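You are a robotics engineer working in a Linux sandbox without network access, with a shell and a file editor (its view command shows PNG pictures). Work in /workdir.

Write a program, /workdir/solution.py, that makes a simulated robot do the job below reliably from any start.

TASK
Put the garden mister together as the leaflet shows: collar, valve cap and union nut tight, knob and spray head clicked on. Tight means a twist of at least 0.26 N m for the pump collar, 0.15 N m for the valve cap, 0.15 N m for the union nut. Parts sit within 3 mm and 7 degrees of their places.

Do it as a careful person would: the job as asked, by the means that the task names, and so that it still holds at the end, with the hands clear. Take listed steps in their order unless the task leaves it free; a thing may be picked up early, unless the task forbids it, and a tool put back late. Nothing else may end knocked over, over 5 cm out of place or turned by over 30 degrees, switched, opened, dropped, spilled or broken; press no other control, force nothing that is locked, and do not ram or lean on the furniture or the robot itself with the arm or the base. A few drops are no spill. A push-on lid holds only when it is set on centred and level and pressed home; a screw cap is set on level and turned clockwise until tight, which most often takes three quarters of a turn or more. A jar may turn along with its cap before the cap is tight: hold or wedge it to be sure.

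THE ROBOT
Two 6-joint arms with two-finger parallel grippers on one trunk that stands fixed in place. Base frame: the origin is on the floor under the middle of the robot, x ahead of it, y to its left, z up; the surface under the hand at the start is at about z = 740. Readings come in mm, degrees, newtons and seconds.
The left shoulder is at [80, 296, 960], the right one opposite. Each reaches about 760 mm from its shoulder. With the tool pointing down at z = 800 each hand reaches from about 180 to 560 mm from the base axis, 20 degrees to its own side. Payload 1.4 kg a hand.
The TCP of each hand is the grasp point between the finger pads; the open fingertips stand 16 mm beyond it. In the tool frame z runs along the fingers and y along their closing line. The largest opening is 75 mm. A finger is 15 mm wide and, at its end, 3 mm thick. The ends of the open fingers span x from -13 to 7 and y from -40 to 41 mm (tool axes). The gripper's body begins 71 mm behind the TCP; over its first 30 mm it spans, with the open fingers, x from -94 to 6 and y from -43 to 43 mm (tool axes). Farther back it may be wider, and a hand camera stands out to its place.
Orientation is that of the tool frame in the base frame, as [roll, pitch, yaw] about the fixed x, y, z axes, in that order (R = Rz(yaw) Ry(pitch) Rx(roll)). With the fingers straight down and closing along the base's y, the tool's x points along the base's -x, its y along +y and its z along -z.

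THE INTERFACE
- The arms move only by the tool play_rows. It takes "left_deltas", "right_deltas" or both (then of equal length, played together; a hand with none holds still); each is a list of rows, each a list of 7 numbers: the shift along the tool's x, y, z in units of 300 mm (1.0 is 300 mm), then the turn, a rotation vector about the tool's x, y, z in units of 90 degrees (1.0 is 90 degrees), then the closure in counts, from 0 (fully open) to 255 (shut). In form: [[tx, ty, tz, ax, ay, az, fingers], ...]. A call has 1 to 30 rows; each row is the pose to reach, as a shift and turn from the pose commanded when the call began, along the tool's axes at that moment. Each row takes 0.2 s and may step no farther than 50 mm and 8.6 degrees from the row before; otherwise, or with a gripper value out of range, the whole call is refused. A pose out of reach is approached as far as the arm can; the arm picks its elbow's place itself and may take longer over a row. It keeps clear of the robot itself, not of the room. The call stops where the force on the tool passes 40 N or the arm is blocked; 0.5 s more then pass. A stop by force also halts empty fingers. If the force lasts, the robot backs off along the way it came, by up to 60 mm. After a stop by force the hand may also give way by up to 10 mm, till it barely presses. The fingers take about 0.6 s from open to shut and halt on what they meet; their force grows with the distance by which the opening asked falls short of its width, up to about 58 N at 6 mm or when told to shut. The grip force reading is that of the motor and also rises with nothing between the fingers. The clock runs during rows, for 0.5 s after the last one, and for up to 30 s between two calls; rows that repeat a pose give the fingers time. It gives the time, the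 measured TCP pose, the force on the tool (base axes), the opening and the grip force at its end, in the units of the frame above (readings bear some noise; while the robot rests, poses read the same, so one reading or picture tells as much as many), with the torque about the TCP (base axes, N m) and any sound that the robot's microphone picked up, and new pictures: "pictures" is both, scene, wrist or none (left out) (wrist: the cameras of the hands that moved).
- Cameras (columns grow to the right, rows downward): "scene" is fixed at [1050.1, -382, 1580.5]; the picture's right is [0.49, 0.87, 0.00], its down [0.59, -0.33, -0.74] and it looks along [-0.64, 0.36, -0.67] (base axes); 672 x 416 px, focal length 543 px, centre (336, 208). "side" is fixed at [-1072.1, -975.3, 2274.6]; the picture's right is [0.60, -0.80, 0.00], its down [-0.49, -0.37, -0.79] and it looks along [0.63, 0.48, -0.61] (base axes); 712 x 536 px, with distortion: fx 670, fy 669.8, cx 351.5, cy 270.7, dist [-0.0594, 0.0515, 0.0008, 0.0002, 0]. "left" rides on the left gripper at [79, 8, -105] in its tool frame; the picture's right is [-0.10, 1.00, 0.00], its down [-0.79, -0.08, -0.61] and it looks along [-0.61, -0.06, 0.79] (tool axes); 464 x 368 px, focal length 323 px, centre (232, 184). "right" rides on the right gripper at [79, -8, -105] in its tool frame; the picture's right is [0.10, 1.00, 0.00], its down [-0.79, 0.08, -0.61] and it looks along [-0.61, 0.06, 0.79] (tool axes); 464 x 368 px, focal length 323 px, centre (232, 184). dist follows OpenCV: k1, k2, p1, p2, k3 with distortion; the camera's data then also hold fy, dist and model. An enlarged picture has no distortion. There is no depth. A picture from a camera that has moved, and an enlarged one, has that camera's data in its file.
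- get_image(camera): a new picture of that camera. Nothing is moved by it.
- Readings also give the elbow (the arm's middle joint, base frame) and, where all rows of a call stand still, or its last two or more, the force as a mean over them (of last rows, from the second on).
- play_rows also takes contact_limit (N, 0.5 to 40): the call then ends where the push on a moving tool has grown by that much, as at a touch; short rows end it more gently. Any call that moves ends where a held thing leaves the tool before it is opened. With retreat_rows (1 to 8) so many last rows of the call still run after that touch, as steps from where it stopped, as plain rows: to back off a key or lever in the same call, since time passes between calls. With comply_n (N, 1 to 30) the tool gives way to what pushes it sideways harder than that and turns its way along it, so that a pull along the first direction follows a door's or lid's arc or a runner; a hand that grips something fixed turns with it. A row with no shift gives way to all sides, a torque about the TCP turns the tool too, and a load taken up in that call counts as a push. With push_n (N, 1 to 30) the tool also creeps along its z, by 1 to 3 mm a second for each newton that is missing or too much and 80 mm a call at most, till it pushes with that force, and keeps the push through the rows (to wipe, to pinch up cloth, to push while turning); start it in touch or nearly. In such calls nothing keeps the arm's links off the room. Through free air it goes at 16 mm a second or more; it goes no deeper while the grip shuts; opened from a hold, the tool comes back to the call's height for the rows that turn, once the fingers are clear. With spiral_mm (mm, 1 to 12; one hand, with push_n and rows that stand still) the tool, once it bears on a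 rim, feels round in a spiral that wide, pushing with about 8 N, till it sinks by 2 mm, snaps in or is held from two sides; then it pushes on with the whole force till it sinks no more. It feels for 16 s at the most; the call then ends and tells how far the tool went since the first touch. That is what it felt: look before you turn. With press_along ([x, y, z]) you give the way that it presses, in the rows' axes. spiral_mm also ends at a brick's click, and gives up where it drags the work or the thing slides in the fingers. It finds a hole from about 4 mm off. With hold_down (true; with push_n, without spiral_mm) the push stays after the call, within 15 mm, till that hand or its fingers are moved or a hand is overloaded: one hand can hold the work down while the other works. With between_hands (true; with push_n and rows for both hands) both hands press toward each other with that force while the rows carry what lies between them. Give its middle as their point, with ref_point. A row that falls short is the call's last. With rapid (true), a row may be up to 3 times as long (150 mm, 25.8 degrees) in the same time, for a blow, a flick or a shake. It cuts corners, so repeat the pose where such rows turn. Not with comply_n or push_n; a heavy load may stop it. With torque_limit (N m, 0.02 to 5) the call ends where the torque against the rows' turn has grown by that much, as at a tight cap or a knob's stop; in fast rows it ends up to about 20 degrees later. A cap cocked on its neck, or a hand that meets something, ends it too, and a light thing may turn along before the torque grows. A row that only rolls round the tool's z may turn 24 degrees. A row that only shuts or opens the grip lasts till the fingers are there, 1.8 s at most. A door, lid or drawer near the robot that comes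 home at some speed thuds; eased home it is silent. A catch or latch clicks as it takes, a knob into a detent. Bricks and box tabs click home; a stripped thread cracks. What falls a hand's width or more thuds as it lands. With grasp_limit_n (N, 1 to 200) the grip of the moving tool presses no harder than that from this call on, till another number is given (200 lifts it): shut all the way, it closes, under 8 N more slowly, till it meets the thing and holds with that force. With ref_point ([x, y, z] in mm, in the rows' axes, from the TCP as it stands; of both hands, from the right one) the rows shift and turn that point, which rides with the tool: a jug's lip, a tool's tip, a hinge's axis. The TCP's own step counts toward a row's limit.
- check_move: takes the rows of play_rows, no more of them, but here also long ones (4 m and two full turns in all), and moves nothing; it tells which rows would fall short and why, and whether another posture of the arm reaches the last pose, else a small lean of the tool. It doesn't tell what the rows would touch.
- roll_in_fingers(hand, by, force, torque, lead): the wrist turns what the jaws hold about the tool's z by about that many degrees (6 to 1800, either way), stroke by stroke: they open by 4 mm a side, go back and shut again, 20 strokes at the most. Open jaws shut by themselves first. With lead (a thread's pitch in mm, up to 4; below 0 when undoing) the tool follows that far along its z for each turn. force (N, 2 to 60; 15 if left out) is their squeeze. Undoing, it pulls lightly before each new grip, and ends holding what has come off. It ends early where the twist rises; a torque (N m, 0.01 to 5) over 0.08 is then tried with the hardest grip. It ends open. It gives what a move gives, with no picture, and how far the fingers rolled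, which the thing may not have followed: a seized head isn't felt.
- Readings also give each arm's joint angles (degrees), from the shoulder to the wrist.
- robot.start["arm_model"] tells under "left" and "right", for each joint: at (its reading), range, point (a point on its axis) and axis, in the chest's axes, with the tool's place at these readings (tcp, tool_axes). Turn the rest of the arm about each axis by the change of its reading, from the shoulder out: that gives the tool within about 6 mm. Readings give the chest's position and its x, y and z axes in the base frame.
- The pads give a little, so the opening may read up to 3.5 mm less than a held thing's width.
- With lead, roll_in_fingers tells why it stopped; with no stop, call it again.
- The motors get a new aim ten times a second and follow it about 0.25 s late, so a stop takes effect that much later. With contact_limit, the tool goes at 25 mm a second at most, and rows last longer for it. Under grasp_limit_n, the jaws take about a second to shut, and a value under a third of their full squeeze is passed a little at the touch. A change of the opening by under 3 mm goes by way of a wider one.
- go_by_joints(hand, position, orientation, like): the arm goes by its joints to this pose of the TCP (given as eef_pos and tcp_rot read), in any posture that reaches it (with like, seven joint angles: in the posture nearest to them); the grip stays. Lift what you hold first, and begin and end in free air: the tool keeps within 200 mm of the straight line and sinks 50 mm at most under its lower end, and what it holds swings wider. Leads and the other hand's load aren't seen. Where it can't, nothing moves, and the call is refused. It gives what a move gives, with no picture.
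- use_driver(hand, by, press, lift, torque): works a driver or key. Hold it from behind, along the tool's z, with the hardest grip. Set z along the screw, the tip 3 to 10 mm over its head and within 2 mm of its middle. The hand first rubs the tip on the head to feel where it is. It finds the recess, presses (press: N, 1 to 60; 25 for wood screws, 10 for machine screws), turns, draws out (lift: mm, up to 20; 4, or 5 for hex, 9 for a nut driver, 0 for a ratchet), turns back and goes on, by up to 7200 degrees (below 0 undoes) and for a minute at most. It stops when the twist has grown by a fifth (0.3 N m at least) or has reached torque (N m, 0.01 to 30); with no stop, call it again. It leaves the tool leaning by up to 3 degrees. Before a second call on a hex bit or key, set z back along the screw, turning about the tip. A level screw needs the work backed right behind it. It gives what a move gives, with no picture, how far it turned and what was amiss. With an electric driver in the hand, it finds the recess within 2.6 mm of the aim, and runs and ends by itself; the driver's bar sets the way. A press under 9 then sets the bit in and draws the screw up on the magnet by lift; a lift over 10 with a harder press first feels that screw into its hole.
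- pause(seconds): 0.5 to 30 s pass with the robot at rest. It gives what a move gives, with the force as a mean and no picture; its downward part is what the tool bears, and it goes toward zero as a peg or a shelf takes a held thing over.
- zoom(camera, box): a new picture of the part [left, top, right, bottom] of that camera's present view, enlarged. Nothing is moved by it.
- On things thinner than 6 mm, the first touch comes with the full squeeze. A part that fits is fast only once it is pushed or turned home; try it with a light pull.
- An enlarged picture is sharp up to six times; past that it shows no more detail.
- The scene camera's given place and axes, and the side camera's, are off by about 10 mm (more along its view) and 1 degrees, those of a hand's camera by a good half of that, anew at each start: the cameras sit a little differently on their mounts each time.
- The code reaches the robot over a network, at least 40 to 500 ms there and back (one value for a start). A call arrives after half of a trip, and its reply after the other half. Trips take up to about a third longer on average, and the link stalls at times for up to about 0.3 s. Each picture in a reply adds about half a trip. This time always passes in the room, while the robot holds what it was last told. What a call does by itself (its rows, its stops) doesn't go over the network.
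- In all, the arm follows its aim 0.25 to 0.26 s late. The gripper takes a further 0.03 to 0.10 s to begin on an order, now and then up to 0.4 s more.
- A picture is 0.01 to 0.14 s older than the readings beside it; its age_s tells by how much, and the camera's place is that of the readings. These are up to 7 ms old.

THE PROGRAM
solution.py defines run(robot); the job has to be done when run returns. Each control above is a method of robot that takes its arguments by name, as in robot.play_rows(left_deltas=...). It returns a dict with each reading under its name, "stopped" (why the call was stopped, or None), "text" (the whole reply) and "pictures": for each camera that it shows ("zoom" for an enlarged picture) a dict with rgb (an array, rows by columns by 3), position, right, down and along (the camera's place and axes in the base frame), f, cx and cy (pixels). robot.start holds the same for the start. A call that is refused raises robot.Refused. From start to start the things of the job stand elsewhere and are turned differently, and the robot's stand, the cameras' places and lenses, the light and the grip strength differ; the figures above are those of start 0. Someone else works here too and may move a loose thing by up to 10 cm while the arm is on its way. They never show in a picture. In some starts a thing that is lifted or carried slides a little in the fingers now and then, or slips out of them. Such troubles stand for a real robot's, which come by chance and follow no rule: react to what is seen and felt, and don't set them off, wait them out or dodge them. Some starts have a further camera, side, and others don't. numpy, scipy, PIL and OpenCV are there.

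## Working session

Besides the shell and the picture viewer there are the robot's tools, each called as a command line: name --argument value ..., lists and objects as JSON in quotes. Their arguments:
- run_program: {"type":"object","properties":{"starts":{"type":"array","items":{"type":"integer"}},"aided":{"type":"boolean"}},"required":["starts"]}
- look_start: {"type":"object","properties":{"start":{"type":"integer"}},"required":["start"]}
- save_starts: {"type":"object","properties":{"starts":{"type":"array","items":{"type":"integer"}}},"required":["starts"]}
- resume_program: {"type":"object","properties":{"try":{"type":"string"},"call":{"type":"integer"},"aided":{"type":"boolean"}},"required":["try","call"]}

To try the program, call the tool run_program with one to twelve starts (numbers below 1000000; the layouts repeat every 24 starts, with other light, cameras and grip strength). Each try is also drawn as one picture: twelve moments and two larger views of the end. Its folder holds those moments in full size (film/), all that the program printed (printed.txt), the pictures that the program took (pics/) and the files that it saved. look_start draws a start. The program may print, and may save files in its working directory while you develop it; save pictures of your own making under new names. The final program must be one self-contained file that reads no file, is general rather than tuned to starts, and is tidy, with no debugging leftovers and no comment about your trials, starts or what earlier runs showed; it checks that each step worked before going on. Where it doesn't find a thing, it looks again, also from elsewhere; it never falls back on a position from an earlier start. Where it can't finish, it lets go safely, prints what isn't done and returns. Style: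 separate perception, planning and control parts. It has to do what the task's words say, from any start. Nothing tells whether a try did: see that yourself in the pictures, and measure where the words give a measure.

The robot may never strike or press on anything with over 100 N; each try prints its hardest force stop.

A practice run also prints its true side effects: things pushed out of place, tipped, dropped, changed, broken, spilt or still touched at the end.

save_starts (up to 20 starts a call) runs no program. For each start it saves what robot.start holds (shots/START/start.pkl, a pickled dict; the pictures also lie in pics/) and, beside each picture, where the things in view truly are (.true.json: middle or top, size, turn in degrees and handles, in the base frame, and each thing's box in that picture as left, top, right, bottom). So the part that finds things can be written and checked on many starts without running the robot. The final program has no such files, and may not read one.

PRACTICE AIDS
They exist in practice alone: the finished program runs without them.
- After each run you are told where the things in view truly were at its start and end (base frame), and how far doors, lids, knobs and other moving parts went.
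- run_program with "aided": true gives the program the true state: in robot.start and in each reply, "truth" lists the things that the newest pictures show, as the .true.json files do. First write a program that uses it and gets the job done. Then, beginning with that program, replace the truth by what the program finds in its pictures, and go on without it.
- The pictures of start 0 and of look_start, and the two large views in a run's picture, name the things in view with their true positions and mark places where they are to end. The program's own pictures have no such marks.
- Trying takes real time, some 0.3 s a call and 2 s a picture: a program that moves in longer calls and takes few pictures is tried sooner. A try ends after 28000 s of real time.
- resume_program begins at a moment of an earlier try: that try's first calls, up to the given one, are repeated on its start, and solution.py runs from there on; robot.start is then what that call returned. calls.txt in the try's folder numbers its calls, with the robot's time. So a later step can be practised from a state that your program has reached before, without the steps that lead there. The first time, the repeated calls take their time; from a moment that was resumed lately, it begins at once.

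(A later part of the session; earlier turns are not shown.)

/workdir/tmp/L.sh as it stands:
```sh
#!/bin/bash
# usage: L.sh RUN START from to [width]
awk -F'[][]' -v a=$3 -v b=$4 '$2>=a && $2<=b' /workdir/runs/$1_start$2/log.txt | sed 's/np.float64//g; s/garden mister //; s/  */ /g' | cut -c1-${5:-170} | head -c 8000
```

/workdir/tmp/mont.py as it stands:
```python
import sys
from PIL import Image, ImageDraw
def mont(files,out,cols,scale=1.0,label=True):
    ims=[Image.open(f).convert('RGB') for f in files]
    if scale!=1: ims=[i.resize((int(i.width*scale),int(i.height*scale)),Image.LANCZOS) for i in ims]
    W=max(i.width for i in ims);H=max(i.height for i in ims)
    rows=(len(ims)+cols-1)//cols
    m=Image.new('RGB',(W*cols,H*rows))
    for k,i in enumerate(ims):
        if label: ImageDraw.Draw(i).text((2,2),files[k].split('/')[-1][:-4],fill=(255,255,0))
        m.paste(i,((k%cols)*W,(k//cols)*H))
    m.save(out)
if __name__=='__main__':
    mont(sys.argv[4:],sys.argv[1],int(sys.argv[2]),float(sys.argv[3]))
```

```bash
cd /workdir; tmp/L.sh 035 1 697 778 200 | grep -v hint | head -50; ls runs/035_start1/ov | awk '$0>="0738" && $0<="0778"' | tr '\n' ' '; sed -n '738,752p' runs/035_start1/calls.txt | cut -c1-200
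```

```text
[698] inspect right spray head [ 794. -286.2 739.9] 0.67/1.0 [ 4. 2.8 -1.9]
[700] inspect right spray head [ 798.1 -283.4 738. ] 0.70/1.0 [0.9 0.3 0.5]
[713] inspect right spray head [ 786.4 -283.8 742. ] 0.64/1.0 [ 8.1 -2.3 -2.9]
[714] inspect right spray head [ 814.8 -295.1 753. ] 0.24/1.0 REJECT
[715] inspect right spray head [ 788.1 -282.2 753. ] 0.17/1.0 REJECT
[716] inspect right spray head [ 793.6 -287.4 753. ] 0.20/1.0 REJECT
[717] inspect right spray head [ 766.9 -274.6 753. ] 0.18/1.0 REJECT
[718] inspect right spray head [ 782.6 -281.3 771.7] 0.32/1.0 REJECT
[718] SEARCH ['spray head'] missing [] 7 calls 8s true ([799.0, -273.0, 755.0], [740.0, 770.0], -150.0, 0)
[718] ===== spray head ('right', 62, 62, -1.9, 'RAKE') at [ 795. -287. 754.9] tilt 0 true ([799.0, -273.0, 755.0], [740.0, 770.0], -150.0, 0) 2s
[720] inspect right spray head [ 795. -287. 740.] 0.71/1.0 [-0.5 1.4 -0.9]
[722] inspect right spray head [ 794.6 -285.7 739.1] 0.70/1.0 [0.5 1.8 0.2]
[730] MOVED spray head [799.0, -273.0, 755.0] -> [734.0, -270.0, 755.0] tilt 0
[735] inspect right spray head [ 727.3 -283.7 742. ] 0.71/1.0 [ 2.5 -1.4 -1.7]
[736] inspect right spray head [ 748.6 -293.8 753. ] 0.20/1.0 REJECT
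[737] inspect right spray head [ 721.8 -281. 753. ] 0.15/1.0 REJECT
[738] inspect right spray head [ 723. -281. 771.7] 0.36/1.0 REJECT
[738] SEARCH ['spray head'] missing [] 5 calls 5s true ([734.0, -271.0, 755.0], [740.0, 770.0], -152.0, 0)
[738] ===== spray head ('right', 50, 0, -2.8, False) at [ 730.2 -285.3 754.9] tilt 0 true ([734.0, -271.0, 755.0], [740.0, 770.0], -152.0, 0) 3s
[740] inspect right spray head [ 730.2 -285.3 740. ] 0.67/1.0 [-1.8 3. -3.2]
[742] inspect right spray head [ 728.5 -282.3 736.9] 0.63/1.0 [ 0.3 -2.5 0.1]
[748] MOVED spray head [734.0, -272.0, 755.0] -> [733.0, -289.0, 754.0] tilt 27
[748] !! stopped in row 1 (right hand): the held thing left the tool; the commanded pose is now the measured one []
[748] grip right 0.0 {'grasp_limit_n': 40} 2.7 [-2.1 0.6 0.2]
[749] MOVED spray head [733.0, -289.0, 754.0] -> [731.0, -296.0, 752.0] tilt 31
[750] MOVED spray head [731.0, -296.0, 752.0] -> [729.0, -311.0, 749.0] tilt 90
[750] TROUBLE the fingers did not close on the spray head ([729.0, -311.0, 749.0], [735.0, 764.0], -43.0, 90)
[750] ===== spray head ('right', 50, 0, -2.8, False) at [ 730.2 -285.3 754.9] tilt 0 true ([729.0, -311.0, 749.0], [735.0, 764.0], -43.0, 90) 3s
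[752] inspect right spray head [ 730.2 -285.3 740. ] 0.05/1.0 REJECT
[753] inspect right spray head [ 730.2 -285.3 740. ] 0.10/1.0 REJECT
[753] TROUBLE the spray head is not where it was ([729.0, -311.0, 749.0], [735.0, 764.0], -43.0, 90)
[756] inspect right spray head [ 700.6 -314.3 753. ] 0.24/1.0 REJECT
[757] inspect right spray head [ 716.4 -289.2 753. ] 0.32/1.0 REJECT
[760] inspect right spray head [ 717.4 -316.8 742. ] 0.22/1.0 REJECT
[761] inspect right spray head [ 716. -327.5 753. ] 0.34/1.0 REJECT
[762] inspect right spray head [ 739.2 -309. 753. ] 0.47/1.0 [-3. -1.5 -2.3]
[763] inspect right spray head [ 703.9 -304. 753. ] 0.26/1.0 REJECT
[764] inspect right spray head [ 704. -333.7 753. ] 0.24/0.9 REJECT
[765] inspect right spray head [ 709.3 -314.3 771.7] 0.20/1.0 REJECT
[765] SEARCH ['spray head'] missing [] 11 calls 12s true ([729.0, -311.0, 749.0], [735.0, 764.0], -43.0, 90)
[765] ===== spray head ('right', 45, 0, -10.6, False) at [ 726.1 -321.3 750.7] tilt 90 true ([729.0, -311.0, 749.0], [735.0, 764.0], -43.0, 90) 2s
[767] inspect right spray head [ 736.2 -310.4 750.7] 0.46/1.0 [ 1. -4.2 -2. ]
[769] inspect right spray head [ 737.2 -314.7 748.7] 0.45/1.0 [-0. 1.5 0.4]
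[770] MOVED spray head [729.0, -311.0, 749.0] -> [743.0, -307.0, 749.0] tilt 90
[775] MOVED spray head [746.0, -306.0, 749.0] -> [751.0, -308.0, 749.0] tilt 90
[775] !! stopped in row 2 (right hand): the held thing left the tool; the commanded pose is now the measured one []
[775] grip right 0.0 {'grasp_limit_n': 40} 18.1 [-3.2 0.3 0.9]
[776] MOVED spray head [751.0, -308.0, 749.0] -> [762.0, -317.0, 749.0] tilt 90
[777] TROUBLE the fingers did not close on the spray head ([762.0, -316.0, 749.0], [735.0, 764.0], -31.0, 90)
[777] ===== spray head ('right', 45, 0, -10.6, False) at [ 726.1 -321.3 750.7] tilt 90 true ([762.0, -316.0, 749.0], [735.0, 764.0], -31.0, 90) 2s
0738_6.jpg 0740_7.jpg 0742_8.jpg 0752_9.jpg 0753_0.jpg 0756_1.jpg 0757_2.jpg 0760_3.jpg 0761_4.jpg 0762_5.jpg 0763_6.jpg 0764_7.jpg 0765_8.jpg 0767_9.jpg 0769_0.jpg 738 1384.0 s zoom
739 1392.1 s play_rows
740 1392.6 s zoom
741 1395.1 s play_rows
742 1395.6 s zoom
743 1398.0 s play_rows
744 1399.4 s play_rows
745 1400.9 s play_rows
746 1402.4 s play_rows
747 1404.2 s play_rows
748 1406.4 s play_rows
749 1408.2 s play_rows
750 1410.4 s play_rows
751 1414.7 s play_rows
752 1415.3 s zoom
```

```bash
cd /workdir; sed -n 1,400p src/b_parts.py | sed -n '95,289p'
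```

```text
    pieces: list
    pose: np.ndarray

    def blocks(self, eye, points):
        hit = np.zeros(len(points), bool)
        for shape, seat in self.pieces:
            local = invert(self.pose @ seat)
            hit |= shape.blocks(apply(local, eye), apply(local, points))
        return hit

    def about(self, point):
        """The same body with its origin at a point."""
        return Body([(shape, pose(-point) @ self.pose @ seat) for shape, seat in self.pieces], pose(point))

    def outline(self, eye, step):
        """Points and tangents of the edges that the body itself does not hide from the eye."""
        points, tangents = [], []
        for shape, seat in self.pieces:
            T = self.pose @ seat
            for p, t in shape.edges(apply(invert(T), eye), step):
                points.append(apply(T, p))
                tangents.append(t @ T[:3, :3].T)
        points, tangents = np.concatenate(points), np.concatenate(tangents)
        seen = ~self.blocks(eye, points)
        return points[seen], tangents[seen]


@dataclass(eq=False)
class Kind:
    """What a part looks like. Its origin is on its axis at its foot.

    `colours` are rings (radius, height, colour) on the round main shape. A part that is not round has `extras`,
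    further shapes with their poses, and `marks`, coloured points (x, y, z, colour) that tell how it is turned.
    `clarity` is the share of the model's edges that truly show.
    """

    name: str
    shape: Lathe
    colours: list
    extras: list = field(default_factory=list)
    marks: list = field(default_factory=list)
    clarity: float = 1.0

    @property
    def radius(self):
        return self.shape.profile[:, 0].max()

    @property
    def height(self):
        return self.shape.profile[:, 1].max()

    @property
    def centre(self):
        return (self.shape.profile[:, 1].min() + self.height) / 2 * UP

    @cached_property
    def cloud(self):
        """Points all over the part's surface."""
        points = np.concatenate([apply(seat, shape.surface(5)) for shape, seat in self.body(pose()).pieces])
        return thinned(points, 9 if np.ptp(points[:, 0]) > 150 else 4.5)

    def body(self, T):
        return Body([(self.shape, pose())] + self.extras, T)

    def clearing(self, tilt, height):
        """How far above the floor the point of the axis at some height is when the part is tilted."""
        radii, heights = np.vstack([self.shape.profile, [0, 0]]).T
        return (radii * abs(np.sin(tilt)) - (heights - height) * np.cos(tilt)).max()

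    def tilted(self, tilt, spin=0.0):
        """The part's pose when it touches the floor with its middle over the origin."""
        return pose(self.clearing(tilt, self.centre[2]) * UP, about(1, tilt) @ about(2, spin)) @ pose(-self.centre)

    @lru_cache(maxsize=None)
    def settles(self, tilt_deg):
        """The tilt, in whole degrees, at which the part comes to rest when it is let go at another."""
        tilt_deg, balance = min(abs(tilt_deg), 360 - abs(tilt_deg)), self.cloud[:, 2].mean()
        lowest = min((tilt_deg, tilt_deg - 1, tilt_deg + 1), key=lambda tilt: self.clearing(tilt * DEG, balance))
        return tilt_deg if lowest == tilt_deg else self.settles(lowest)

    def surely_settles(self, tilt_deg):
        return self.settles(tilt_deg - 9) == self.settles(tilt_deg) == self.settles(tilt_deg + 9)

    @cached_property
    def rests(self):
        """The tilts, in whole degrees, at which the part may be found after a fall. The spring is alike at both ends."""
        rests = {0} | {self.settles(tilt) for tilt in range(181) if self.surely_settles(tilt)}
        return [0] if self is TANK else sorted(rests - {180} if self is SPRING else rests)


def threaded_port(outer, bore, top):
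    return Lathe((outer, 117), (outer, TANK_TOP), (outer, top - 0.85), (outer - 0.85, top), (bore + 1.1, top),
                 (bore, top - 1.1), (bore, 110), open_ends=True)


TANK_TOP, VALVE, NECK, OUTLET = 118.0, 67.0, 0.0, -67.0
PORTS = {VALVE: threaded_port(10.9, 6.66, 133.8), NECK: threaded_port(25.8, 20.05, 142), OUTLET: threaded_port(10.9, 4.37, 133.8)}
TANK_HULL = [(sx * x, sy * y, z) for sx in (-1, 1) for sy in (-1, 1) for z, inset in ((0, 0), (106, 0), (TANK_TOP - 0.5, 12))
             for x, y in ((98 - inset, 30), (92 - inset, 50 - inset), (70, 58 - inset))]
NOZZLE = Lathe((5.95, 10), (5.95, 24), (6.45, 24), (6.45, 30), (2.4, 36), (0, 36), open_ends=True)
NOZZLE_MIDDLE = np.array([23, 0, 20.7])

TANK = Kind("tank", PORTS[NECK], [(23, 142, "white"), (25.8, 131, "white")],
            [(PORTS[x], pose([x, 0, 0])) for x in (VALVE, OUTLET)]
            + [(Block(TANK_HULL), pose()), (Block(box((-147, -98), (-8, 8), (18, 103))), pose())],
            [(x, y, TANK_TOP, "white") for x in (-82, -42, 42, 82) for y in (-28, 28)]
            + [(x, 0, z, "green") for x, z in ((-110, 98), (-120, 98), (-130, 96), (-139, 82), (-139, 65))])
PIN = Kind("valve pin", Lathe((0, 0), (6.45, 0), (6.45, 6.4), (2.95, 6.4), (2.95, 36.8), (2, 37.8), (0, 37.8)),
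           [(6.45, 3, "red"), (3.5, 0, "red"), (4.7, 6.4, "red"), (2.95, 18, "red"), (2.95, 30, "red")])
SPRING = Kind("valve spring", Lathe((4.65, 0), (5.95, 0), (5.95, 19.3), (4.65, 19.3), (4.65, 0)),
              [(5.95, 5, "steel"), (5.95, 14, "steel"), (5.3, 19.3, "steel"), (5.3, 0, "steel")], clarity=0.75)
CAP = Kind("valve cap", Lathe((11.5, 0), (14.55, 0), (14.55, 19.9), (13.5, 21), (3.65, 21), (3.65, 18), (11.5, 18), (11.5, 0)),
           [(14.55, 10, "red"), (7, 21, "red"), (11.5, 21, "red"), (13, 0, "red"), (8, 18, "red")])
TUBE = Kind("dip tube", Lathe((0, 0), (4.1, 0), (4.1, 108), (9.55, 108), (9.55, 116.1), (4.3, 116.1), (4.3, 110), (0, 110)),
            [(4.1, z, "white") for z in (45, 65, 85)] + [(7.2, 116.1, "white")])
RISER = Kind("riser pipe", Lathe((0, 0), (3.7, 0), (3.7, 5.5), (9.5, 5.5), (9.5, 8.4), (4.47, 8.4), (4.47, 72.2), (3.28, 73.4),
                                 (0, 73.4)),
             [(7.2, 8.4, "brass")] + [(4.47, z, "brass") for z in (25, 45, 65)])
NUT = Kind("union nut", Lathe((11.5, 0), (14.55, 0), (14.55, 23.85), (13.5, 24.9), (5.1, 24.9), (5.1, 22), (11.5, 22), (11.5, 0)),
           [(14.55, 12, "black"), (8, 24.9, "black"), (11.5, 24.9, "black"), (13, 0, "black"), (8, 22, "black")])
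SEAL = Kind("neck seal", Lathe((18.5, 0), (19.7, 0), (19.7, 3.6), (25.45, 3.6), (25.45, 8.8), (19.6, 8.8), (18.5, 7.7), (18.5, 0)),
            [(22.3, 8.8, "black"), (25.45, 6, "black"), (23, 3.6, "black")], clarity=0.85)
BARREL = Kind("pump barrel", Lathe((0, 0), (18.07, 0), (18.07, 91.5), (25.5, 91.5), (25.5, 99.15), (16.8, 99.15), (15.33, 97.7),
                                   (15.33, 5), (0, 5)),
              [(18.07, 25, "white"), (18.07, 60, "white"), (21, 99.15, "white"), (10, 0, "white")])
PLUNGER = Kind("pump plunger", Lathe((0, 0), (13.9, 0), (14.9, 1), (14.9, 12.85), (6, 12.85), (6, 133.5), (4.5, 135), (0, 135)),
               [(10.5, 12.85, "black"), (9, 0, "black")] + [(6, z, "white") for z in (40, 80, 120)])
BUSH = Kind("guide bush", Lathe((6.35, 0), (15, 0), (15, 7.2), (20, 7.2), (20, 9.8), (11, 9.8), (11, 22), (10, 23), (6.35, 23),
                                (6.35, 0)),
            [(15.5, 9.8, "orange"), (11, 16, "orange"), (8.3, 23, "orange"), (11, 0, "orange"), (18, 7.2, "orange")])
COLLAR = Kind("pump collar", Lathe((26.5, 0), (29.75, 0), (29.75, 27.7), (28.05, 29.4), (11.7, 29.4), (11.7, 26.8), (26.5, 26.8),
                                   (26.5, 0)),
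              [(29.75, 14, "black"), (16, 29.4, "black"), (24, 29.4, "black"), (28, 0, "black"), (19, 26.8, "black")])
HEAD = Kind("spray head", Lathe((4.6, 0), (10.95, 0), (10.95, 26.65), (8, 29.7), (0, 29.7)),
            [(10.95, 8, "green"), (10.95, 20, "green"), (5, 29.7, "green"), (8, 0, "green")],
            [(NOZZLE, pose([0, 0, 20.7], about(1, np.pi / 2)))],
            [(x, 0, 20.7, colour) for x, colour in ((16, "green"), (20, "green"), (27, "brass"), (31, "brass"))])
KNOB = Kind("pump knob", Lathe((6.2, 0), (11, 0), (11, 17.55), (19.95, 17.55), (19.95, 26), (16.45, 29.55), (0, 29.55)),
            [(19.95, 22, "green"), (6, 29.55, "green"), (14, 29.55, "green"), (8.6, 0, "green"), (16, 17.55, "green")])
KINDS = (TANK, PIN, SPRING, CAP, TUBE, RISER, NUT, SEAL, BARREL, PLUNGER, BUSH, COLLAR, HEAD, KNOB)


@dataclass(eq=False)
class Step:
    """A line of the leaflet. Heights of a part are those of its foot above the table."""

    kind: Kind
    port: float        # where along the tank it goes
    seat: float        # its height when home
    low: float         # how near its foot the fingers reach
    width: float       # its width there
    squeeze: float     # N
    gates: tuple       # the heights at which it has to find its way into or over something
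    rest: float = 0    # how far above its seat it comes to rest before it is screwed or clicked on
    twist: float = 0   # N m at which it counts as tight, if it is screwed on
    drop: float = 0    # how far it is left to slide down by itself
    wall: float = 0    # the radius of its wall, if it is so soft that it has to be taken by that

    @property
    def pitch(self):
        """How far a screwed part sinks per radian."""
        return self.rest / THREAD_TURN

    @property
    def clicks(self):
        return self.rest > 0 and not self.twist

    @property
    def set_on(self):
        """How far above its seat it is let go."""
        return self.rest if self.twist else 0

    def place(self, above_seat=0.0):
        """Its pose on the tank."""
        return pose([self.port, 0, self.seat + above_seat], about(2, -np.pi / 2))


THREAD_TURN = 915 * DEG  # from resting on the thread to tight
STEPS = (
    Step(PIN, VALVE, 116, 26, 5.9, 20, (133.8,)),
    Step(SPRING, VALVE, 122.6, 11, 11.9, 12, (153.8, 133.8), drop=4),
    Step(CAP, VALVE, 125.9, 7, 28.5, 25, (136,), 5.1, 0.15),
    Step(TUBE, OUTLET, 25.8, 109, 19, 25, (133.8,)),
    Step(RISER, OUTLET, 136.6, 45, 8.9, 25, (141.9,)),
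    Step(NUT, OUTLET, 125.9, 9, 28.5, 25, (210, 135), 5.1, 0.15),
    Step(SEAL, NECK, 138.4, 4, 7, 12, (142,), wall=22),
    Step(BARREL, NECK, 55.4, 91, 50, 25, (147.2,)),
    Step(PLUNGER, NECK, 59.5, 108, 12, 25, (154.8,)),
    Step(BUSH, NECK, 147.6, 14, 22, 20, (194.5, 154.6)),
    Step(COLLAR, NECK, 131.3, 11, 58.5, 30, (154.8,), 7.8, 0.26),
    Step(HEAD, OUTLET, 196.3, 12, 22, 40, (210,), 6),
    Step(KNOB, NECK, 178, 18, 40, 40, (194.5,), 5),
)
```

```bash
cd /workdir; rm -f tmp/v.png; python3 tmp/mont.py tmp/v.png 3 0.8 runs/035_start1/ov/0740_7.jpg runs/035_start1/ov/0742_8.jpg runs/035_start1/ov/0752_9.jpg runs/035_start1/ov/0722_*.jpg runs/035_start1/ov/0767_9.jpg runs/035_start1/ov/0769_0.jpg
```

```text
(no output)
```

View /workdir/tmp/v.png

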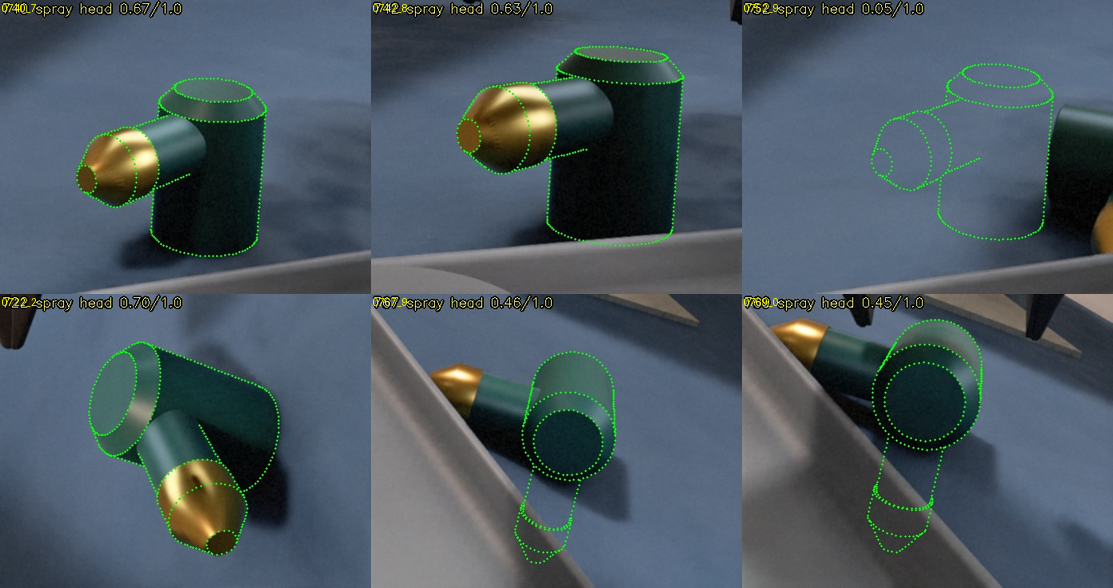

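```bash
cd /workdir; for s in 10 3; do echo "--- $s"; grep -E "=====|TROUBLE|SEARCH|PUTDOWN|MOVED|FAILED|!!|SEAT" runs/035_start$s/log.txt | grep -v "changed by as much" | sed 's/valve //g; s/pump //g; s/\.0,/,/g; s/\.0\]/]/g' | cut -c1-170 | head -64; done
```

```text
--- 10
[51] ===== pin ('right', 20, 0, -0.9, True) at [ 514.9 -130.   758.9] tilt 0 true ([514, -130, 759], [740, 778], -147, 0) 1s
[66] TROUBLE injected drop ([496, -154, 745], [735, 756], 128, 97)
[76] SEARCH ['pin'] missing [] 5 calls 9s true ([496, -154, 745], [735, 756], 128, 97)
[76] ===== pin ('right', 54, 0, -9.4, False) at [ 495.4 -156.9  748. ] tilt 99 true ([496, -154, 745], [735, 756], 128, 97) 2s
[89] PUTDOWN right [ 444.9 -261.8  751.1] tilt 96
[99] SEARCH ['pin'] missing [] 3 calls 3s true ([440, -278, 749], [739, 759], 135, 97)
[99] ===== pin ('right', 76, 0, -2.5, True) at [ 441.  -280.4  749.8] tilt 96 true ([440, -278, 749], [739, 759], 135, 97) 1s
[136] SEAT pin 0.90/0.3 [0.2 0.1 0. ] true 0.0 0 
[136] ===== spring ('left', 20, 0, -1.2, True) at [ 374.1 -138.7  749.6] tilt 0 true ([373, -137, 750], [740, 760], -29, 0) 2s
[150]   !! None ['heard: thud']
[153] TROUBLE injected drop ([374, -139, 750], [740, 760], -28, 0)
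[161] SEARCH ['spring'] missing [] 4 calls 5s true ([374, -139, 750], [740, 760], -28, 0)
[161] ===== spring ('left', 39, 0, -3.2, True) at [393.4 -25.7 865.3] tilt 89 true ([374, -139, 750], [740, 760], -28, 0) 2s
[164] TROUBLE the spring is not where it was ([374, -139, 750], [740, 760], -28, 0)
[168] SEARCH ['spring'] missing [] 3 calls 3s true ([374, -139, 750], [740, 760], -28, 0)
[168] ===== spring None at [733.3 -85.7 748.1] tilt 89 true ([374, -139, 750], [740, 760], -28, 0) 3s
[168] TROUBLE there is no way to bring the spring to the mister ([374, -139, 750], [740, 760], -28, 0)
[168] ===== spring None at [733.3 -85.7 748.1] tilt 89 true ([374, -139, 750], [740, 760], -28, 0) 3s
[168] TROUBLE there is no way to bring the spring to the mister ([374, -139, 750], [740, 760], -28, 0)
[168] ===== spring None at [733.3 -85.7 748.1] tilt 89 true ([374, -139, 750], [740, 760], -28, 0) 3s
[168] TROUBLE there is no way to bring the spring to the mister ([374, -139, 750], [740, 760], -28, 0)
[168] ===== spring None at [733.3 -85.7 748.1] tilt 89 true ([374, -139, 750], [740, 760], -28, 0) 3s
[168] TROUBLE there is no way to bring the spring to the mister ([374, -139, 750], [740, 760], -28, 0)
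[168] ===== spring None at [733.3 -85.7 748.1] tilt 89 true ([374, -139, 750], [740, 760], -28, 0) 3s
[168] TROUBLE there is no way to bring the spring to the mister ([374, -139, 750], [740, 760], -28, 0)
[168] TROUBLE the spring could not be fitted ([374, -139, 750], [740, 760], -28, 0)
[168] FAILED spring ", line 2812, in <lambda>
[168] ===== dip tube ('right', 35, 0, -1.9, True) at [ 615.4 -232.3  802. ] tilt 0 true ([617, -227, 802], [744, 861], -88, 0) 1s
[244] SEAT dip tube 0.54/0.5 [-0.7 -1.4 -0.7] true 0.2 0 
[244] ===== riser pipe ('left', 35, 0, -1.2, True) at [ 456.3 -118.6  776.7] tilt 0 true ([457, -117, 777], [740, 814], 57, 0) 0s
[297] SEAT riser pipe 0.78/1.0 [-0.4  0.1  2. ] true 0.4 0 
[297] ===== union nut ('right', 40, 0, -3.4, True) at [ 372.7 -223.1  756.6] tilt 0 true ([374, -217, 757], [744, 769], 35, 0) 2s
[357] SEAT union nut 0.78/0.8 [-0.9 -1.6  4. ] true 5.1 0 
[357] ===== neck seal ('left', 20, 0, -1.4, True) at [530.9 433.7 748.2] tilt 0 true ([531, 433, 748], [744, 753], -101, 0) 3s
[387] SEAT neck seal 0.70/0.9 [-0.5  0.5 -0.9] true -0.4 0 
[387] ===== barrel ('left', 30, 0, -2.2, True) at [628.1 396.8 793.5] tilt 0 true ([628, 397, 794], [744, 844], -81, 0) 2s
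[429] SEAT barrel 0.50/0.8 None true -0.4 0 
[435] SEAT barrel 0.52/0.6 None true -0.4 0 
[439] SEAT barrel 0.55/0.6 [-1.2  1.9 -1.4] true -0.4 0 
[439] ===== plunger ('left', 45, 0, -1.5, True) at [656.9  75.5 807.4] tilt 0 true ([658, 77, 808], [740, 875], -132, 0) 1s
[476] SEAT plunger 0.74/0.3 [ 0.2  0.  -0.9] true -0.5 0 
[476] ===== guide bush ('left', 25, 0, -1.3, True) at [554.7 363.2 755.5] tilt 0 true ([554, 363, 756], [744, 768], -75, 0) 1s
[543] SEAT guide bush 0.63/0.7 None true -0.6 0 
[547] SEAT guide bush 0.62/0.5 [1.4 1.  1.3] true -0.6 0 
[547] ===== collar ('left', 25, 0, -0.9, True) at [490.5 276.4 758.7] tilt 0 true ([491, 277, 759], [744, 774], 77, 0) 1s
[578] SEAT collar 0.74/0.8 [-0.   0.   7.8] true 7.7 0 
[578] ===== spray head ('right', 10, 0, -0.4, False) at [ 555.6 -215.   758.8] tilt 0 true ([555, -222, 759], [744, 774], -8, 0) 4s
[590] PUTDOWN right [ 380. -100.  740.] tilt 0
[600] ===== spray head ('right', 40, 0, -1.7, True) at [381.5 -99.4 755. ] tilt 0 true ([393, -99, 755], [740, 770], 65, 0) 1s
[659]   !! None ['heard: snap']
[663] ===== knob ('left', 62, -62, -1.9, 'RAKE') at [782.7 339.7 754.8] tilt 0 true ([785, 340, 755], [740, 770], 69, 0) 4s
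[675] MOVED knob [785, 340, 755] -> [722, 333, 755] tilt 0
[684] SEARCH ['knob'] missing [] 6 calls 7s true ([722, 333, 755], [740, 770], 69, 0)
[684] ===== knob ('left', 50, 0, -1.7, True) at [724.4 332.3 754.8] tilt 0 true ([722, 333, 755], [740, 770], 69, 0) 2s
[716]   !! None ['heard: snap']
--- 3
[48] ===== pin ('left', 15, 0, -0.6, True) at [358.3 156.4 758.8] tilt 0 true ([376, 154, 759], [740, 778], -47, 0) 1s
[79]   !! None ['left hand out of reach, approached as far as the arm can: row 5 (row 5: joint 4 at its end (1 is at the shoulder); short by 12.0 mm and 0.0 degrees)']
[81] SEAT pin 0.73/0.5 [ 0.6  0.7 -0.5] true 0.0 0 
[81] ===== spring ('right', 0, 0, -0.7, False) at [ 572.9 -221.3  753.7] tilt 0 true ([588, -222, 754], [744, 764], 118, 0) 4s
[96] PUTDOWN right [360. -40. 740.] tilt 0
[104] ===== spring ('left', 15, 0, -1.2, True) at [361.5 -42.2 749.5] tilt 0 true ([380, -43, 750], [740, 760], -56, 0) 2s
[149] SEAT spring 0.53/0.6 [ 0.9  0.2 -2.3] true 0.4 0 
[149] ===== cap ('left', 35, 0, -1.2, True) at [ 276.8 -262.7  750.5] tilt 0 true ([293, -258, 751], [740, 761], 167, 0) 1s
[153] TROUBLE the cap is not where it was ([293, -258, 751], [740, 761], 167, 0)
[159] SEARCH ['cap'] missing [] 5 calls 4s true ([293, -258, 751], [740, 761], 167, 0)
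[159] ===== cap ('left', 35, 0, -1.2, True) at [ 276.9 -261.7  750.8] tilt 0 true ([293, -258, 751], [740, 761], 167, 0) 1s
[193] SEAT cap 0.73/0.9 [-0.3 -0.5  4.5] true 5.1 0 
[193] ===== dip tube ('right', 35, 0, -2, True) at [ 581.1 -182.3  802.1] tilt 0 true ([596, -182, 802], [744, 861], -92, 0) 2s
[208] TROUBLE injected drop ([596, -182, 802], [744, 861], -89, 0)
[218] SEARCH ['dip tube'] missing [] 5 calls 16s true ([596, -182, 802], [744, 861], -89, 0)
[218] ===== dip tube ('right', 35, 0, -2, True) at [ 580.8 -183.   802.1] tilt 0 true ([596, -182, 802], [744, 861], -89, 0) 2s
[252] SEAT dip tube 0.46/0.5 [ 0.3 -0.9 -0.2] true 0.2 0 
[252] ===== riser pipe ('right', 35, 0, -1.2, True) at [ 463.6 -223.   780.7] tilt 0 true ([480, -222, 781], [744, 818], -178, 0) 1s
[268] TROUBLE injected drop ([479, -220, 781], [744, 818], -178, 0)
[280] SEARCH ['riser pipe'] missing [] 7 calls 9s true ([479, -220, 781], [744, 818], -178, 0)
[280] ===== riser pipe ('right', 35, 0, -1.2, True) at [ 462.2 -221.1  780.7] tilt 0 true ([479, -220, 781], [744, 818], -178, 0) 1s
[309] SEAT riser pipe 0.85/1.0 [ 0.2 -0.3 -0.1] true 0.4 0 
[309] ===== union nut ('left', 35, 0, -1.2, True) at [279.8 -58.8 752.5] tilt 0 true ([298, -59, 753], [740, 765], -103, 0) 0s
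[326] TROUBLE injected drop ([298, -58, 753], [740, 765], -103, 0)
[343] SEARCH ['union nut'] missing [] 13 calls 14s true ([298, -58, 753], [740, 765], -103, 0)
[343] ===== union nut ('left', 35, 0, -1.2, True) at [281.6 -60.4 752.5] tilt 0 true ([298, -58, 753], [740, 765], -103, 0) 0s
[388] SEAT union nut 0.70/0.8 [-1.2 -0.9  4. ] true 5.1 0 
[388] ===== neck seal ('left', 20, 0, -1.6, True) at [347.9 229.1 744.3] tilt 0 true ([365, 228, 744], [740, 749], -113, 0) 3s
[404] TROUBLE injected drop ([358, 216, 744], [740, 749], -112, 0)
[413] SEARCH ['neck seal'] missing [] 4 calls 4s true ([358, 216, 744], [740, 749], -112, 0)
[413] ===== neck seal ('left', 20, 0, -1.6, True) at [341.  216.9 744.4] tilt 0 true ([358, 216, 744], [740, 749], -112, 0) 2s
[445] SEAT neck seal 0.63/0.9 [-0.4 -1.7 -1.8] true -0.4 0 
[445] ===== barrel ('left', 20, 0, -1.9, True) at [323.4 524.  793.7] tilt 0 true ([338, 521, 794], [744, 844], 172, 0) 2s
[489] SEAT barrel 0.48/0.3 None true 74.6 11 
[493] SEAT barrel 0.16/0.7 None true 74.6 11 
[499] SEAT barrel 0.41/0.7 None true 74.6 11 
[531] SEARCH ['barrel'] missing [] 32 calls 84s true ([506, 66, 925], [870, 981], 117, 11)
[531] TROUBLE the barrel does not sit in its place ([506, 66, 925], [870, 981], 117, 11)
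[531] ===== barrel ('left', 35, 0, -4.4, True) at [442.5 151.4 880.7] tilt 90 true ([506, 66, 925], [870, 981], 117, 11) 2s
[534] TROUBLE the barrel is not where it was ([506, 66, 925], [870, 981], 117, 11)
[559] SEARCH ['barrel'] missing [] 24 calls 69s true ([506, 66, 925], [870, 981], 117, 11)
[559] ===== barrel ('left', 45, 0, -8.9, False) at [737.7 198.1 764.7] tilt 95 true ([506, 66, 925], [870, 981], 117, 11) 2s
[562] TROUBLE the barrel is not where it was ([506, 66, 925], [870, 981], 117, 11)
[652] SEARCH ['barrel'] missing [] 89 calls 215s true ([506, 66, 925], [870, 981], 117, 11)
[652] ===== barrel ('right', 48, 0, -7.3, True) at [578.4  60.5 881.6] tilt 88 true ([506, 66, 925], [870, 981], 117, 11) 2s
[655] TROUBLE the barrel is not where it was ([506, 66, 925], [870, 981], 117, 11)
[744] SEARCH ['barrel'] missing [] 88 calls 181s true ([506, 66, 925], [870, 981], 117, 11)
[744] ===== barrel ('left', 65, 0, -10.9, False) at [498.3 530.  764.4] tilt 90 true ([506, 66, 925], [870, 981], 117, 11) 4s
[748] TROUBLE the barrel is not where it was ([506, 66, 925], [870, 981], 117, 11)
[752] SEARCH ['barrel'] missing [] 3 calls 11s true ([506, 66, 925], [870, 981], 117, 11)
[752] ===== barrel ('left', 90, 0, -8.1, True) at [442.7 569.7 763.2] tilt 90 true ([506, 66, 925], [870, 981], 117, 11) 1s
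[756] TROUBLE the barrel is not where it was ([506, 66, 925], [870, 981], 117, 11)
[795] SEARCH ['barrel'] missing [] 38 calls 84s true ([506, 66, 925], [870, 981], 117, 11)
[795] ===== barrel ('right', 48, 0, -6.5, True) at [581.2  58.7 882.8] tilt 88 true ([506, 66, 925], [870, 981], 117, 11) 2s
[798] TROUBLE the barrel is not where it was ([506, 66, 925], [870, 981], 117, 11)
[799] TROUBLE the barrel could not be fitted ([506, 66, 925], [870, 981], 117, 11)
[799] FAILED barrel y", line 2812, in <lambda>
[799] ===== spray head ('right', 40, 0, -1.5, True) at [ 505.1 -165.   758.9] tilt 0 true ([526, -153, 759], [744, 774], 163, 0) 1s
[812]   !! None ['heard: thud']
[815] TROUBLE injected drop ([529, -153, 759], [744, 774], 164, 0)
[826] SEARCH ['spray head'] missing [] 6 calls 7s true ([529, -153, 759], [744, 774], 164, 0)
[826] ===== spray head ('right', 40, 0, -1.6, True) at [ 508.1 -164.9  759. ] tilt 0 true ([529, -153, 759], [744, 774], 164, 0) 1s
[877]   !! None ['heard: snap']
```

```bash
cd /workdir; tmp/L.sh 035 3 446 490 220 | grep -v hint | head -50; sed -n '478,488p' runs/035_start3/calls.txt | cut -c1-100
```

```text
[447] inspect left pump barrel [323.4 524. 744.1] 0.60/0.9 [-2.5 0.2 2.3]
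[449] inspect left pump barrel [321.1 523.5 746.4] 0.63/1.0 [-0.5 -0.7 -0.5]
[455] grip left 49.7 {'grasp_limit_n': 25} 24.4 [0.5 0.8 1.7]
[457] load pump barrel 0.62/0.9 0.63/0.9 [-0. -0.6 1.3] [-0.8 -0.6 0.3] w 49.7 true ([338.0, 520.0, 822.0], [772.0, 872.0], 172.0, 0)
[459] WATCH pump barrel ['right', 'left'] None
[460] load pump barrel 0.28/0.9 0.74/0.8 [-1. 0.5 -3.1] [-0.8 14.7 -1.5] w 49.3 true ([535.0, 50.0, 936.0], [883.0, 989.0], 115.0, 6)
[461] align None right 0.59/1.0 0.64/0.6 [-6.7 2.3 -0.7 0.2 -0.2 -0.3] [-0.2 -2.1 -2.4 -0.5 0.1 -0.8] [-2.5 -0.5 -0.9 0.6 0.4 0. ]
[462] align None left 0.60/0.2 0.76/0.8 [-7.7 5. -2.2 0.5 -0.6 -1.2] [-0.2 -1.9 -2.6 -0.6 0.1 -0.8] [-0.5 -0.3 0.3 -0. 0.2 -0. ]
[467] align 892.6 right 0.59/0.6 0.16/0.2 [-7.9 5. -2.2 0.5 -0.6 -1.1] [-0.2 -1.5 -2.9 -0.7 0.1 -0.8] [-0.5 -0.3 0.2 -0. 0.1 -0. ]
[468] align 892.6 left 0.12/0.0 0.79/0.1 [-8.1 4.9 -2.2 0.5 -0.6 -1. ] [-0.2 -1.5 -2.9 -0.8 0.1 -0.8] [-0.3 -0.3 0.3 -0. 0.1 -0. ]
[473] align 892.6 right 0.59/0.5 0.13/0.2 [-8.1 4.9 -2.2 0.5 -0.6 -1. ] [-0.3 -1.5 -2.8 -0.8 0.1 -0.8] [-0.3 -0.3 0.3 -0. 0.1 -0. ]
[474] align 892.6 left 0.11/0.0 0.83/0.1 [-8.2 4.9 -2.3 0.5 -0.6 -0.8] [-0.2 -1.5 -2.9 -0.7 0.1 -0.8] [-0.3 -0.1 0.4 0.1 0.1 0. ]
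[477] align 892.6 right 0.58/0.5 0.12/0.2 [-8.2 4.9 -2.3 0.5 -0.6 -0.9] [-0.2 -1.5 -2.9 -0.8 0.1 -0.8] [-0.3 -0.1 0.4 0.1 0.1 0. ]
[478] align 892.6 left 0.11/0.0 0.82/0.1 [-8.3 4.9 -2.3 0.5 -0.6 -0.8] [-0.2 -1.5 -2.8 -0.8 0.1 -0.8] [-0.2 -0.1 0.4 0. 0.1 0. ]
[483] feel sink 142 short 1.7 doubt 0.74 F [ 1.5 -1.2 2.2] M [0.05, 0.09, 0.03] w 49.3 g 23.8
[484] !! stopped in row 5 (left hand): the force on the tool changed by as much as was asked; the commanded pose now lies on the row's line, as far along as the tool got []
[484] feel sink 54 short 88.2 doubt 0.74 F [-2.2 0.5 -1.4] M [0.04, -0.01, 0.02] w 49.3 g 23.1
[487] inspect left tank [482. 71.9 740. ] 0.46/0.3 REJECT
[488] inspect left tank [482. 71.9 740. ] 0.49/0.3 REJECT
[489] inspect left tank [482. 71.9 740. ] 0.48/0.3 REJECT
[489] SEAT pump barrel 0.48/0.3 None true 74.6 11 
478 738.0 s zoom
479 739.7 s play_rows
480 740.7 s play_rows
481 741.8 s play_rows
482 742.8 s play_rows
483 744.2 s play_rows
484 745.7 s play_rows
485 746.9 s play_rows
486 748.8 s play_rows
487 748.9 s zoom
488 749.5 s zoom
```

```bash
cd /workdir; rm -f tmp/v.png; python3 tmp/mont.py tmp/v.png 3 0.8 runs/035_start3/ov/0460_*.jpg runs/035_start3/ov/0461_*.jpg runs/035_start3/ov/0462_*.jpg runs/035_start3/ov/0477_*.jpg runs/035_start3/ov/0478_*.jpg runs/035_start3/ov/0487_*.jpg
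```

```text
(no output)
```

View /workdir/tmp/v.png

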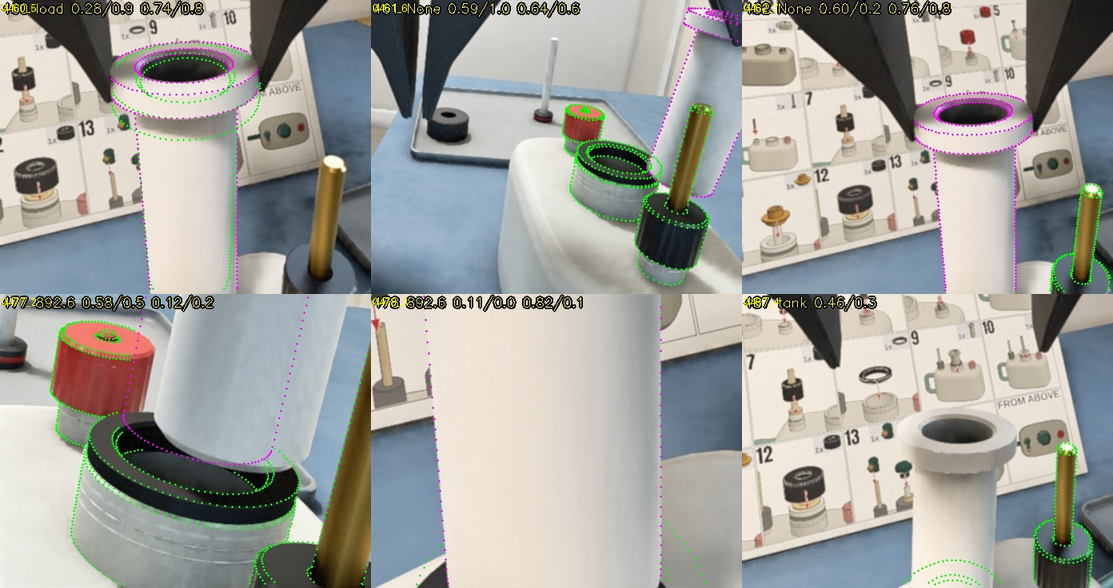

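```bash
cd /workdir; cat src/d_vision.py
```

```text
# ======================================================================================
# Perception: fitting a model to the edges of a picture
# ======================================================================================
# A small motion of a body is a twist: three shifts, then three turns about its origin.

PICTURE_SIZE = np.array([464, 368])
EDGE_CONTRAST = 0.05


def spread(shift, turn, rise=None, spin=None):
    """A covariance of twists; `rise` and `spin` are along and about the vertical."""
    return np.diag(np.square([shift, shift, shift if rise is None else rise, turn, turn, turn if spin is None else spin]))


def moved(T, twist):
    return pose(T[:3, 3] + twist[:3], rotation(twist[3:]) @ T[:3, :3])


def twist_between(A, B):
    return np.concatenate([B[..., :3, 3] - A[..., :3, 3],
                           rotation_vector(B[..., :3, :3] @ np.swapaxes(A[..., :3, :3], -1, -2))], -1)


def carry(source, goal):
    """The matrix that turns a twist about one point into the same motion as a twist about another."""
    out = np.eye(6)
    out[:3, 3:] = np.cross(np.eye(3), goal - source).T
    return out


def saturate(contrast, level=EDGE_CONTRAST):
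    return contrast ** 2 / (contrast ** 2 + level ** 2)


def camera_pose(picture):
    axes = np.column_stack([picture[k] for k in ("right", "down", "along")])
    return pose(picture["position"], Rotation.from_matrix(axes).as_matrix())


class View:
    """A hand camera's picture, with the camera's best known pose and the bodies that may hide things in it."""

    def __init__(self, picture, hand, joints, camera, screens=()):
        self.hand, self.joints, self.camera, self.screens = hand, joints, camera, list(screens)
        self.f, self.centre = picture["f"], np.array([picture["cx"], picture["cy"]]) - 0.5
        self.picture = picture
        self.image = cv2.GaussianBlur(np.asarray(picture["rgb"], np.float32), (0, 0), 0.7)
        self.size = np.array(self.image.shape[1::-1])

    @property
    def eye(self):
        return self.camera[:3, 3]

    def move_to(self, camera):
        """Corrects the camera's pose; the hands in the picture go along."""
        change = camera @ invert(self.camera)
        self.camera, self.screens = camera, [Body(body.pieces, change @ body.pose) for body in self.screens]

    def local(self, points):
        return (points - self.eye) @ self.camera[:3, :3]

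    def project(self, points):
        local = self.local(points)
        return self.centre + self.f * local[..., :2] / np.maximum(local[..., 2:], 1.0)

    def rays(self, pixels):
        flat = (pixels - self.centre) / self.f
        return np.concatenate([flat, np.ones_like(flat[..., :1])], -1) @ self.camera[:3, :3].T

    def frames(self, pixels, margin=3):
        return ((pixels > margin) & (pixels < self.size - 1 - margin)).all(-1)

    def shows(self, points, screens=()):
        seen = self.frames(self.project(points))
        for body in [*self.screens, *screens]:
            if seen.any():
                seen[seen] = ~body.blocks(self.eye, points[seen])
        return seen

    def pixel_motion(self, points, origin):
        """How the pixels of points move with a twist about the origin: (n, 2, 6)."""
        local, axes = self.local(points), self.camera[:3, :3].T
        shift = self.f / local[:, 2, None, None] * (axes[:2] - (local[:, :2] / local[:, 2:])[:, :, None] * axes[2])
        return np.concatenate([shift, np.cross((points - origin)[:, None], shift)], -1)

    def edges_across(self, pixels, normals, reach, count=4):
        """The offsets and strengths of the strongest edges along each normal."""
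        steps = np.arange(-int(reach) - 2, int(reach) + 3.0)
        lines = pixels[:, None] + steps[:, None] * normals[:, None]
        along = normals[:, None, ::-1] * [1, -1]
        values = np.mean([cv2.remap(self.image, (lines + k * along).astype(np.float32), None, cv2.INTER_LINEAR,
                                    borderMode=cv2.BORDER_REPLICATE) for k in (-1.5, 0, 1.5)], 0)
        change = (values[:, 2:] - values[:, :-2]) / 2
        slope = np.linalg.norm(change, axis=-1)
        before, here, after = slope[:, :-2], slope[:, 1:-1], slope[:, 2:]
        peak = (here > before) & (here >= after)
        offsets = steps[2:-2] + peak * 0.5 * (before - after) / np.minimum(before - 2 * here + after, -1e-6)
        strengths = peak * saturate(np.linalg.norm(change / (values[:, 1:-1] + 25), axis=-1)[:, 1:-1])
        best = np.argsort(-strengths, 1)[:, :count]
        return np.take_along_axis(offsets, best, 1), np.take_along_axis(strengths, best, 1)

    @cached_property
    def edge_maps(self):
        """For eight directions of the normal: how much of an edge there is at each pixel."""
        gx, gy = (cv2.Sobel(self.image, cv2.CV_32F, *order) / 8 / (self.image + 25) for order in ((1, 0), (0, 1)))
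        xx, xy, yy = (gx * gx).sum(-1), (gx * gy).sum(-1), (gy * gy).sum(-1)
        maps = []
        for angle in np.arange(8) * np.pi / 8:
            c, s = float(np.cos(angle)), float(np.sin(angle))
            across = c * c * xx + 2 * c * s * xy + s * s * yy
            maps.append(across / (across + 4 * (xx + yy - across) + EDGE_CONTRAST ** 2))
        return maps

    def widened_edge_maps(self, width):
        kernel = np.ones((int(width) | 1,) * 2, np.uint8)
        return np.stack([cv2.GaussianBlur(cv2.dilate(m, kernel), (0, 0), 0.35 * width) for m in self.edge_maps])


def direction_bins(tangents):
    return np.round(np.arctan2(tangents[..., 0], -tangents[..., 1]) / (np.pi / 8)).astype(int) % 8


@dataclass
class Sighting:
    """A body's fitted pose, and what the picture alone says about twists from there."""

    view: View
    pose: np.ndarray
    information: np.ndarray
    pull: np.ndarray
    quality: float
    share: float
    points: np.ndarray
    matches: np.ndarray


def visible_outline(view, body, screens, spacing):
    depth = max(view.local(body.pose[:3, 3])[2], 80)
    points, tangents = body.outline(view.eye, spacing * depth / view.f)
    seen = view.shows(points, screens)
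    motion = view.pixel_motion(points[seen], body.pose[:3, 3])
    tangents = unit(np.einsum("nij,nj->ni", motion[..., :3], tangents[seen]) + 1e-9)
    return points[seen], tangents, motion, seen.mean()


def coarse_twists(view, body, prior, screens, count=3):
    """The best few twists on a grid over the ways in which the prior lets the outline move most."""
    points, tangents, motion, _ = visible_outline(view, body, screens, 6)
    if len(points) < 12:
        return [], 0
    keep = np.linspace(0, len(points) - 1, min(len(points), 120)).astype(int)
    points, tangents, motion = points[keep], tangents[keep], motion[keep]
    root = np.linalg.cholesky(prior)
    across = np.einsum("ni,nij->nj", tangents[:, ::-1] * [1, -1], motion) @ root
    _, sizes, modes = np.linalg.svd(across / np.sqrt(len(points)), full_matrices=False)
    step = 1.5
    while np.prod(2 * np.floor(3 * sizes / step) + 1) > 12000:
        step *= 1.2
    axes = [np.arange(-np.floor(3 * s / step), np.floor(3 * s / step) + 1) * step / max(s, 1e-6) for s in sizes]
    grid = np.stack(np.meshgrid(*axes), -1).reshape(-1, 6)
    grid = grid[(grid ** 2).sum(1) < 13]
    twists = grid @ modes @ root.T
    origin = body.pose[:3, 3]
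    places = view.project(apply(pose(origin + twists[:, :3], rotation(twists[:, 3:])), points - origin))
    places = np.clip(places + 0.5, 0, view.size - 1).astype(int)
    scores = view.widened_edge_maps(1.6 * step)[direction_bins(tangents), places[..., 1], places[..., 0]].mean(1)
    scores -= 0.005 * (grid ** 2).sum(1)
    found = []
    while len(found) < count and scores.max() > 0:
        best = scores.argmax()
        found.append(twists[best])
        scores[np.linalg.norm((grid - grid[best]) * sizes, axis=1) < 2.1 * step] = 0
    return found, step


def refine(view, body, prior, screens, twist, blur):
    """Draws the outline onto the edges near it, with ever less tolerance."""
    stiffness = invert(prior)
    for tolerance in np.geomspace(max(blur, 1.5), 0.8, 5):
        T = moved(body.pose, twist)
        points, tangents, motion, share = visible_outline(view, Body(body.pieces, T), screens, 4)
        if len(points) < 15:
            return None
        normals = tangents[:, ::-1] * [1, -1]
        offsets, strengths = view.edges_across(view.project(points), normals, 3 * tolerance + 1)
        J, change = np.einsum("ni,nij->nj", normals, motion), np.zeros(6)
        for _ in range(3):
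            match = strengths * np.exp(-0.5 * ((offsets - (J @ change)[:, None]) / tolerance) ** 2)
            weights = match / (match.sum(1, keepdims=True) + 0.3) / tolerance ** 2 / max(3, len(J) / 40)
            information, pull = (J.T * weights.sum(1)) @ J, J.T @ (weights * offsets).sum(1)
            change = np.linalg.solve(information + stiffness, pull - stiffness @ twist)
        twist = twist + change
    quality = match.max(1).mean() - 0.004 * twist @ stiffness @ twist
    return Sighting(view, moved(body.pose, twist), information, pull - information @ change, quality, share, points, match.max(1))


def sight(view, body, prior, screens=()):
    """Finds a body near its expected pose; `prior` is the covariance of its twist from there."""
    twists, step = coarse_twists(view, body, prior, screens)
    found = [refine(view, body, prior, screens, twist, 1.3 * step) for twist in twists]
    return max(filter(None, found), key=lambda s: s.quality, default=None)


def convincing(seen, kind):
    """Whether a sighting is good. Of the mister, each port in view has to fit, though its black parts show faintly."""
    if not seen or kind is not TANK:
        return bool(seen) and seen.quality > 0.45 * kind.clarity and seen.share > 0.2
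    along = apply(invert(seen.pose), seen.points)[:, 0]
    ports = [matches.mean() for port in PORTS if len(matches := seen.matches[abs(along - port) < 33]) > 20]
    return seen.quality > 0.36 and len(ports) > 1 and min(ports) > 0.27


@lru_cache(maxsize=200)
def hand_blocks(hand, opening):
    return [(Block(piece, 0.8), pose()) for piece in hand_pieces(hand, opening)[:-2]]


def hand_body(hand, opening, T):
    return Body(hand_blocks(hand, round(2 * opening) / 2), T)


def fuse(T, prior, sightings):
    """The pose and its covariance, from an expected pose and sightings of it."""
    covariance = invert(invert(prior) + sum(s.information for s in sightings))
    return moved(T, covariance @ sum(s.information @ twist_between(T, s.pose) + s.pull for s in sightings)), covariance


def fit_mount(views, opening):
    """The camera's pose on the hand, from views of the open fingers whose camera is given in the tool frame."""
    lever = carry(views[0].eye, np.zeros(3))
    prior = lever @ spread(6, 0.5 * DEG) @ lever.T
    edges = [(Wire(finger_points(edge, side, opening)), pose()) for edge in FINGER_EDGES for side in (-1, 1)]
    best = []
    for guess in filter(None, [sight(view, Body(edges, pose()), prior) for view in views]):
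        found = [refine(view, Body(edges, guess.pose), spread(1, 0.3 * DEG), (), np.zeros(6), 2) for view in views]
        best = max(best, [s for s in found if s and s.quality > 0.5], key=lambda ss: sum(s.quality for s in ss))
    if len(best) < 2:
        raise Trouble("the fingers do not show in the hand's camera")
    return invert(fuse(pose(), prior, best)[0]) @ views[0].camera
```

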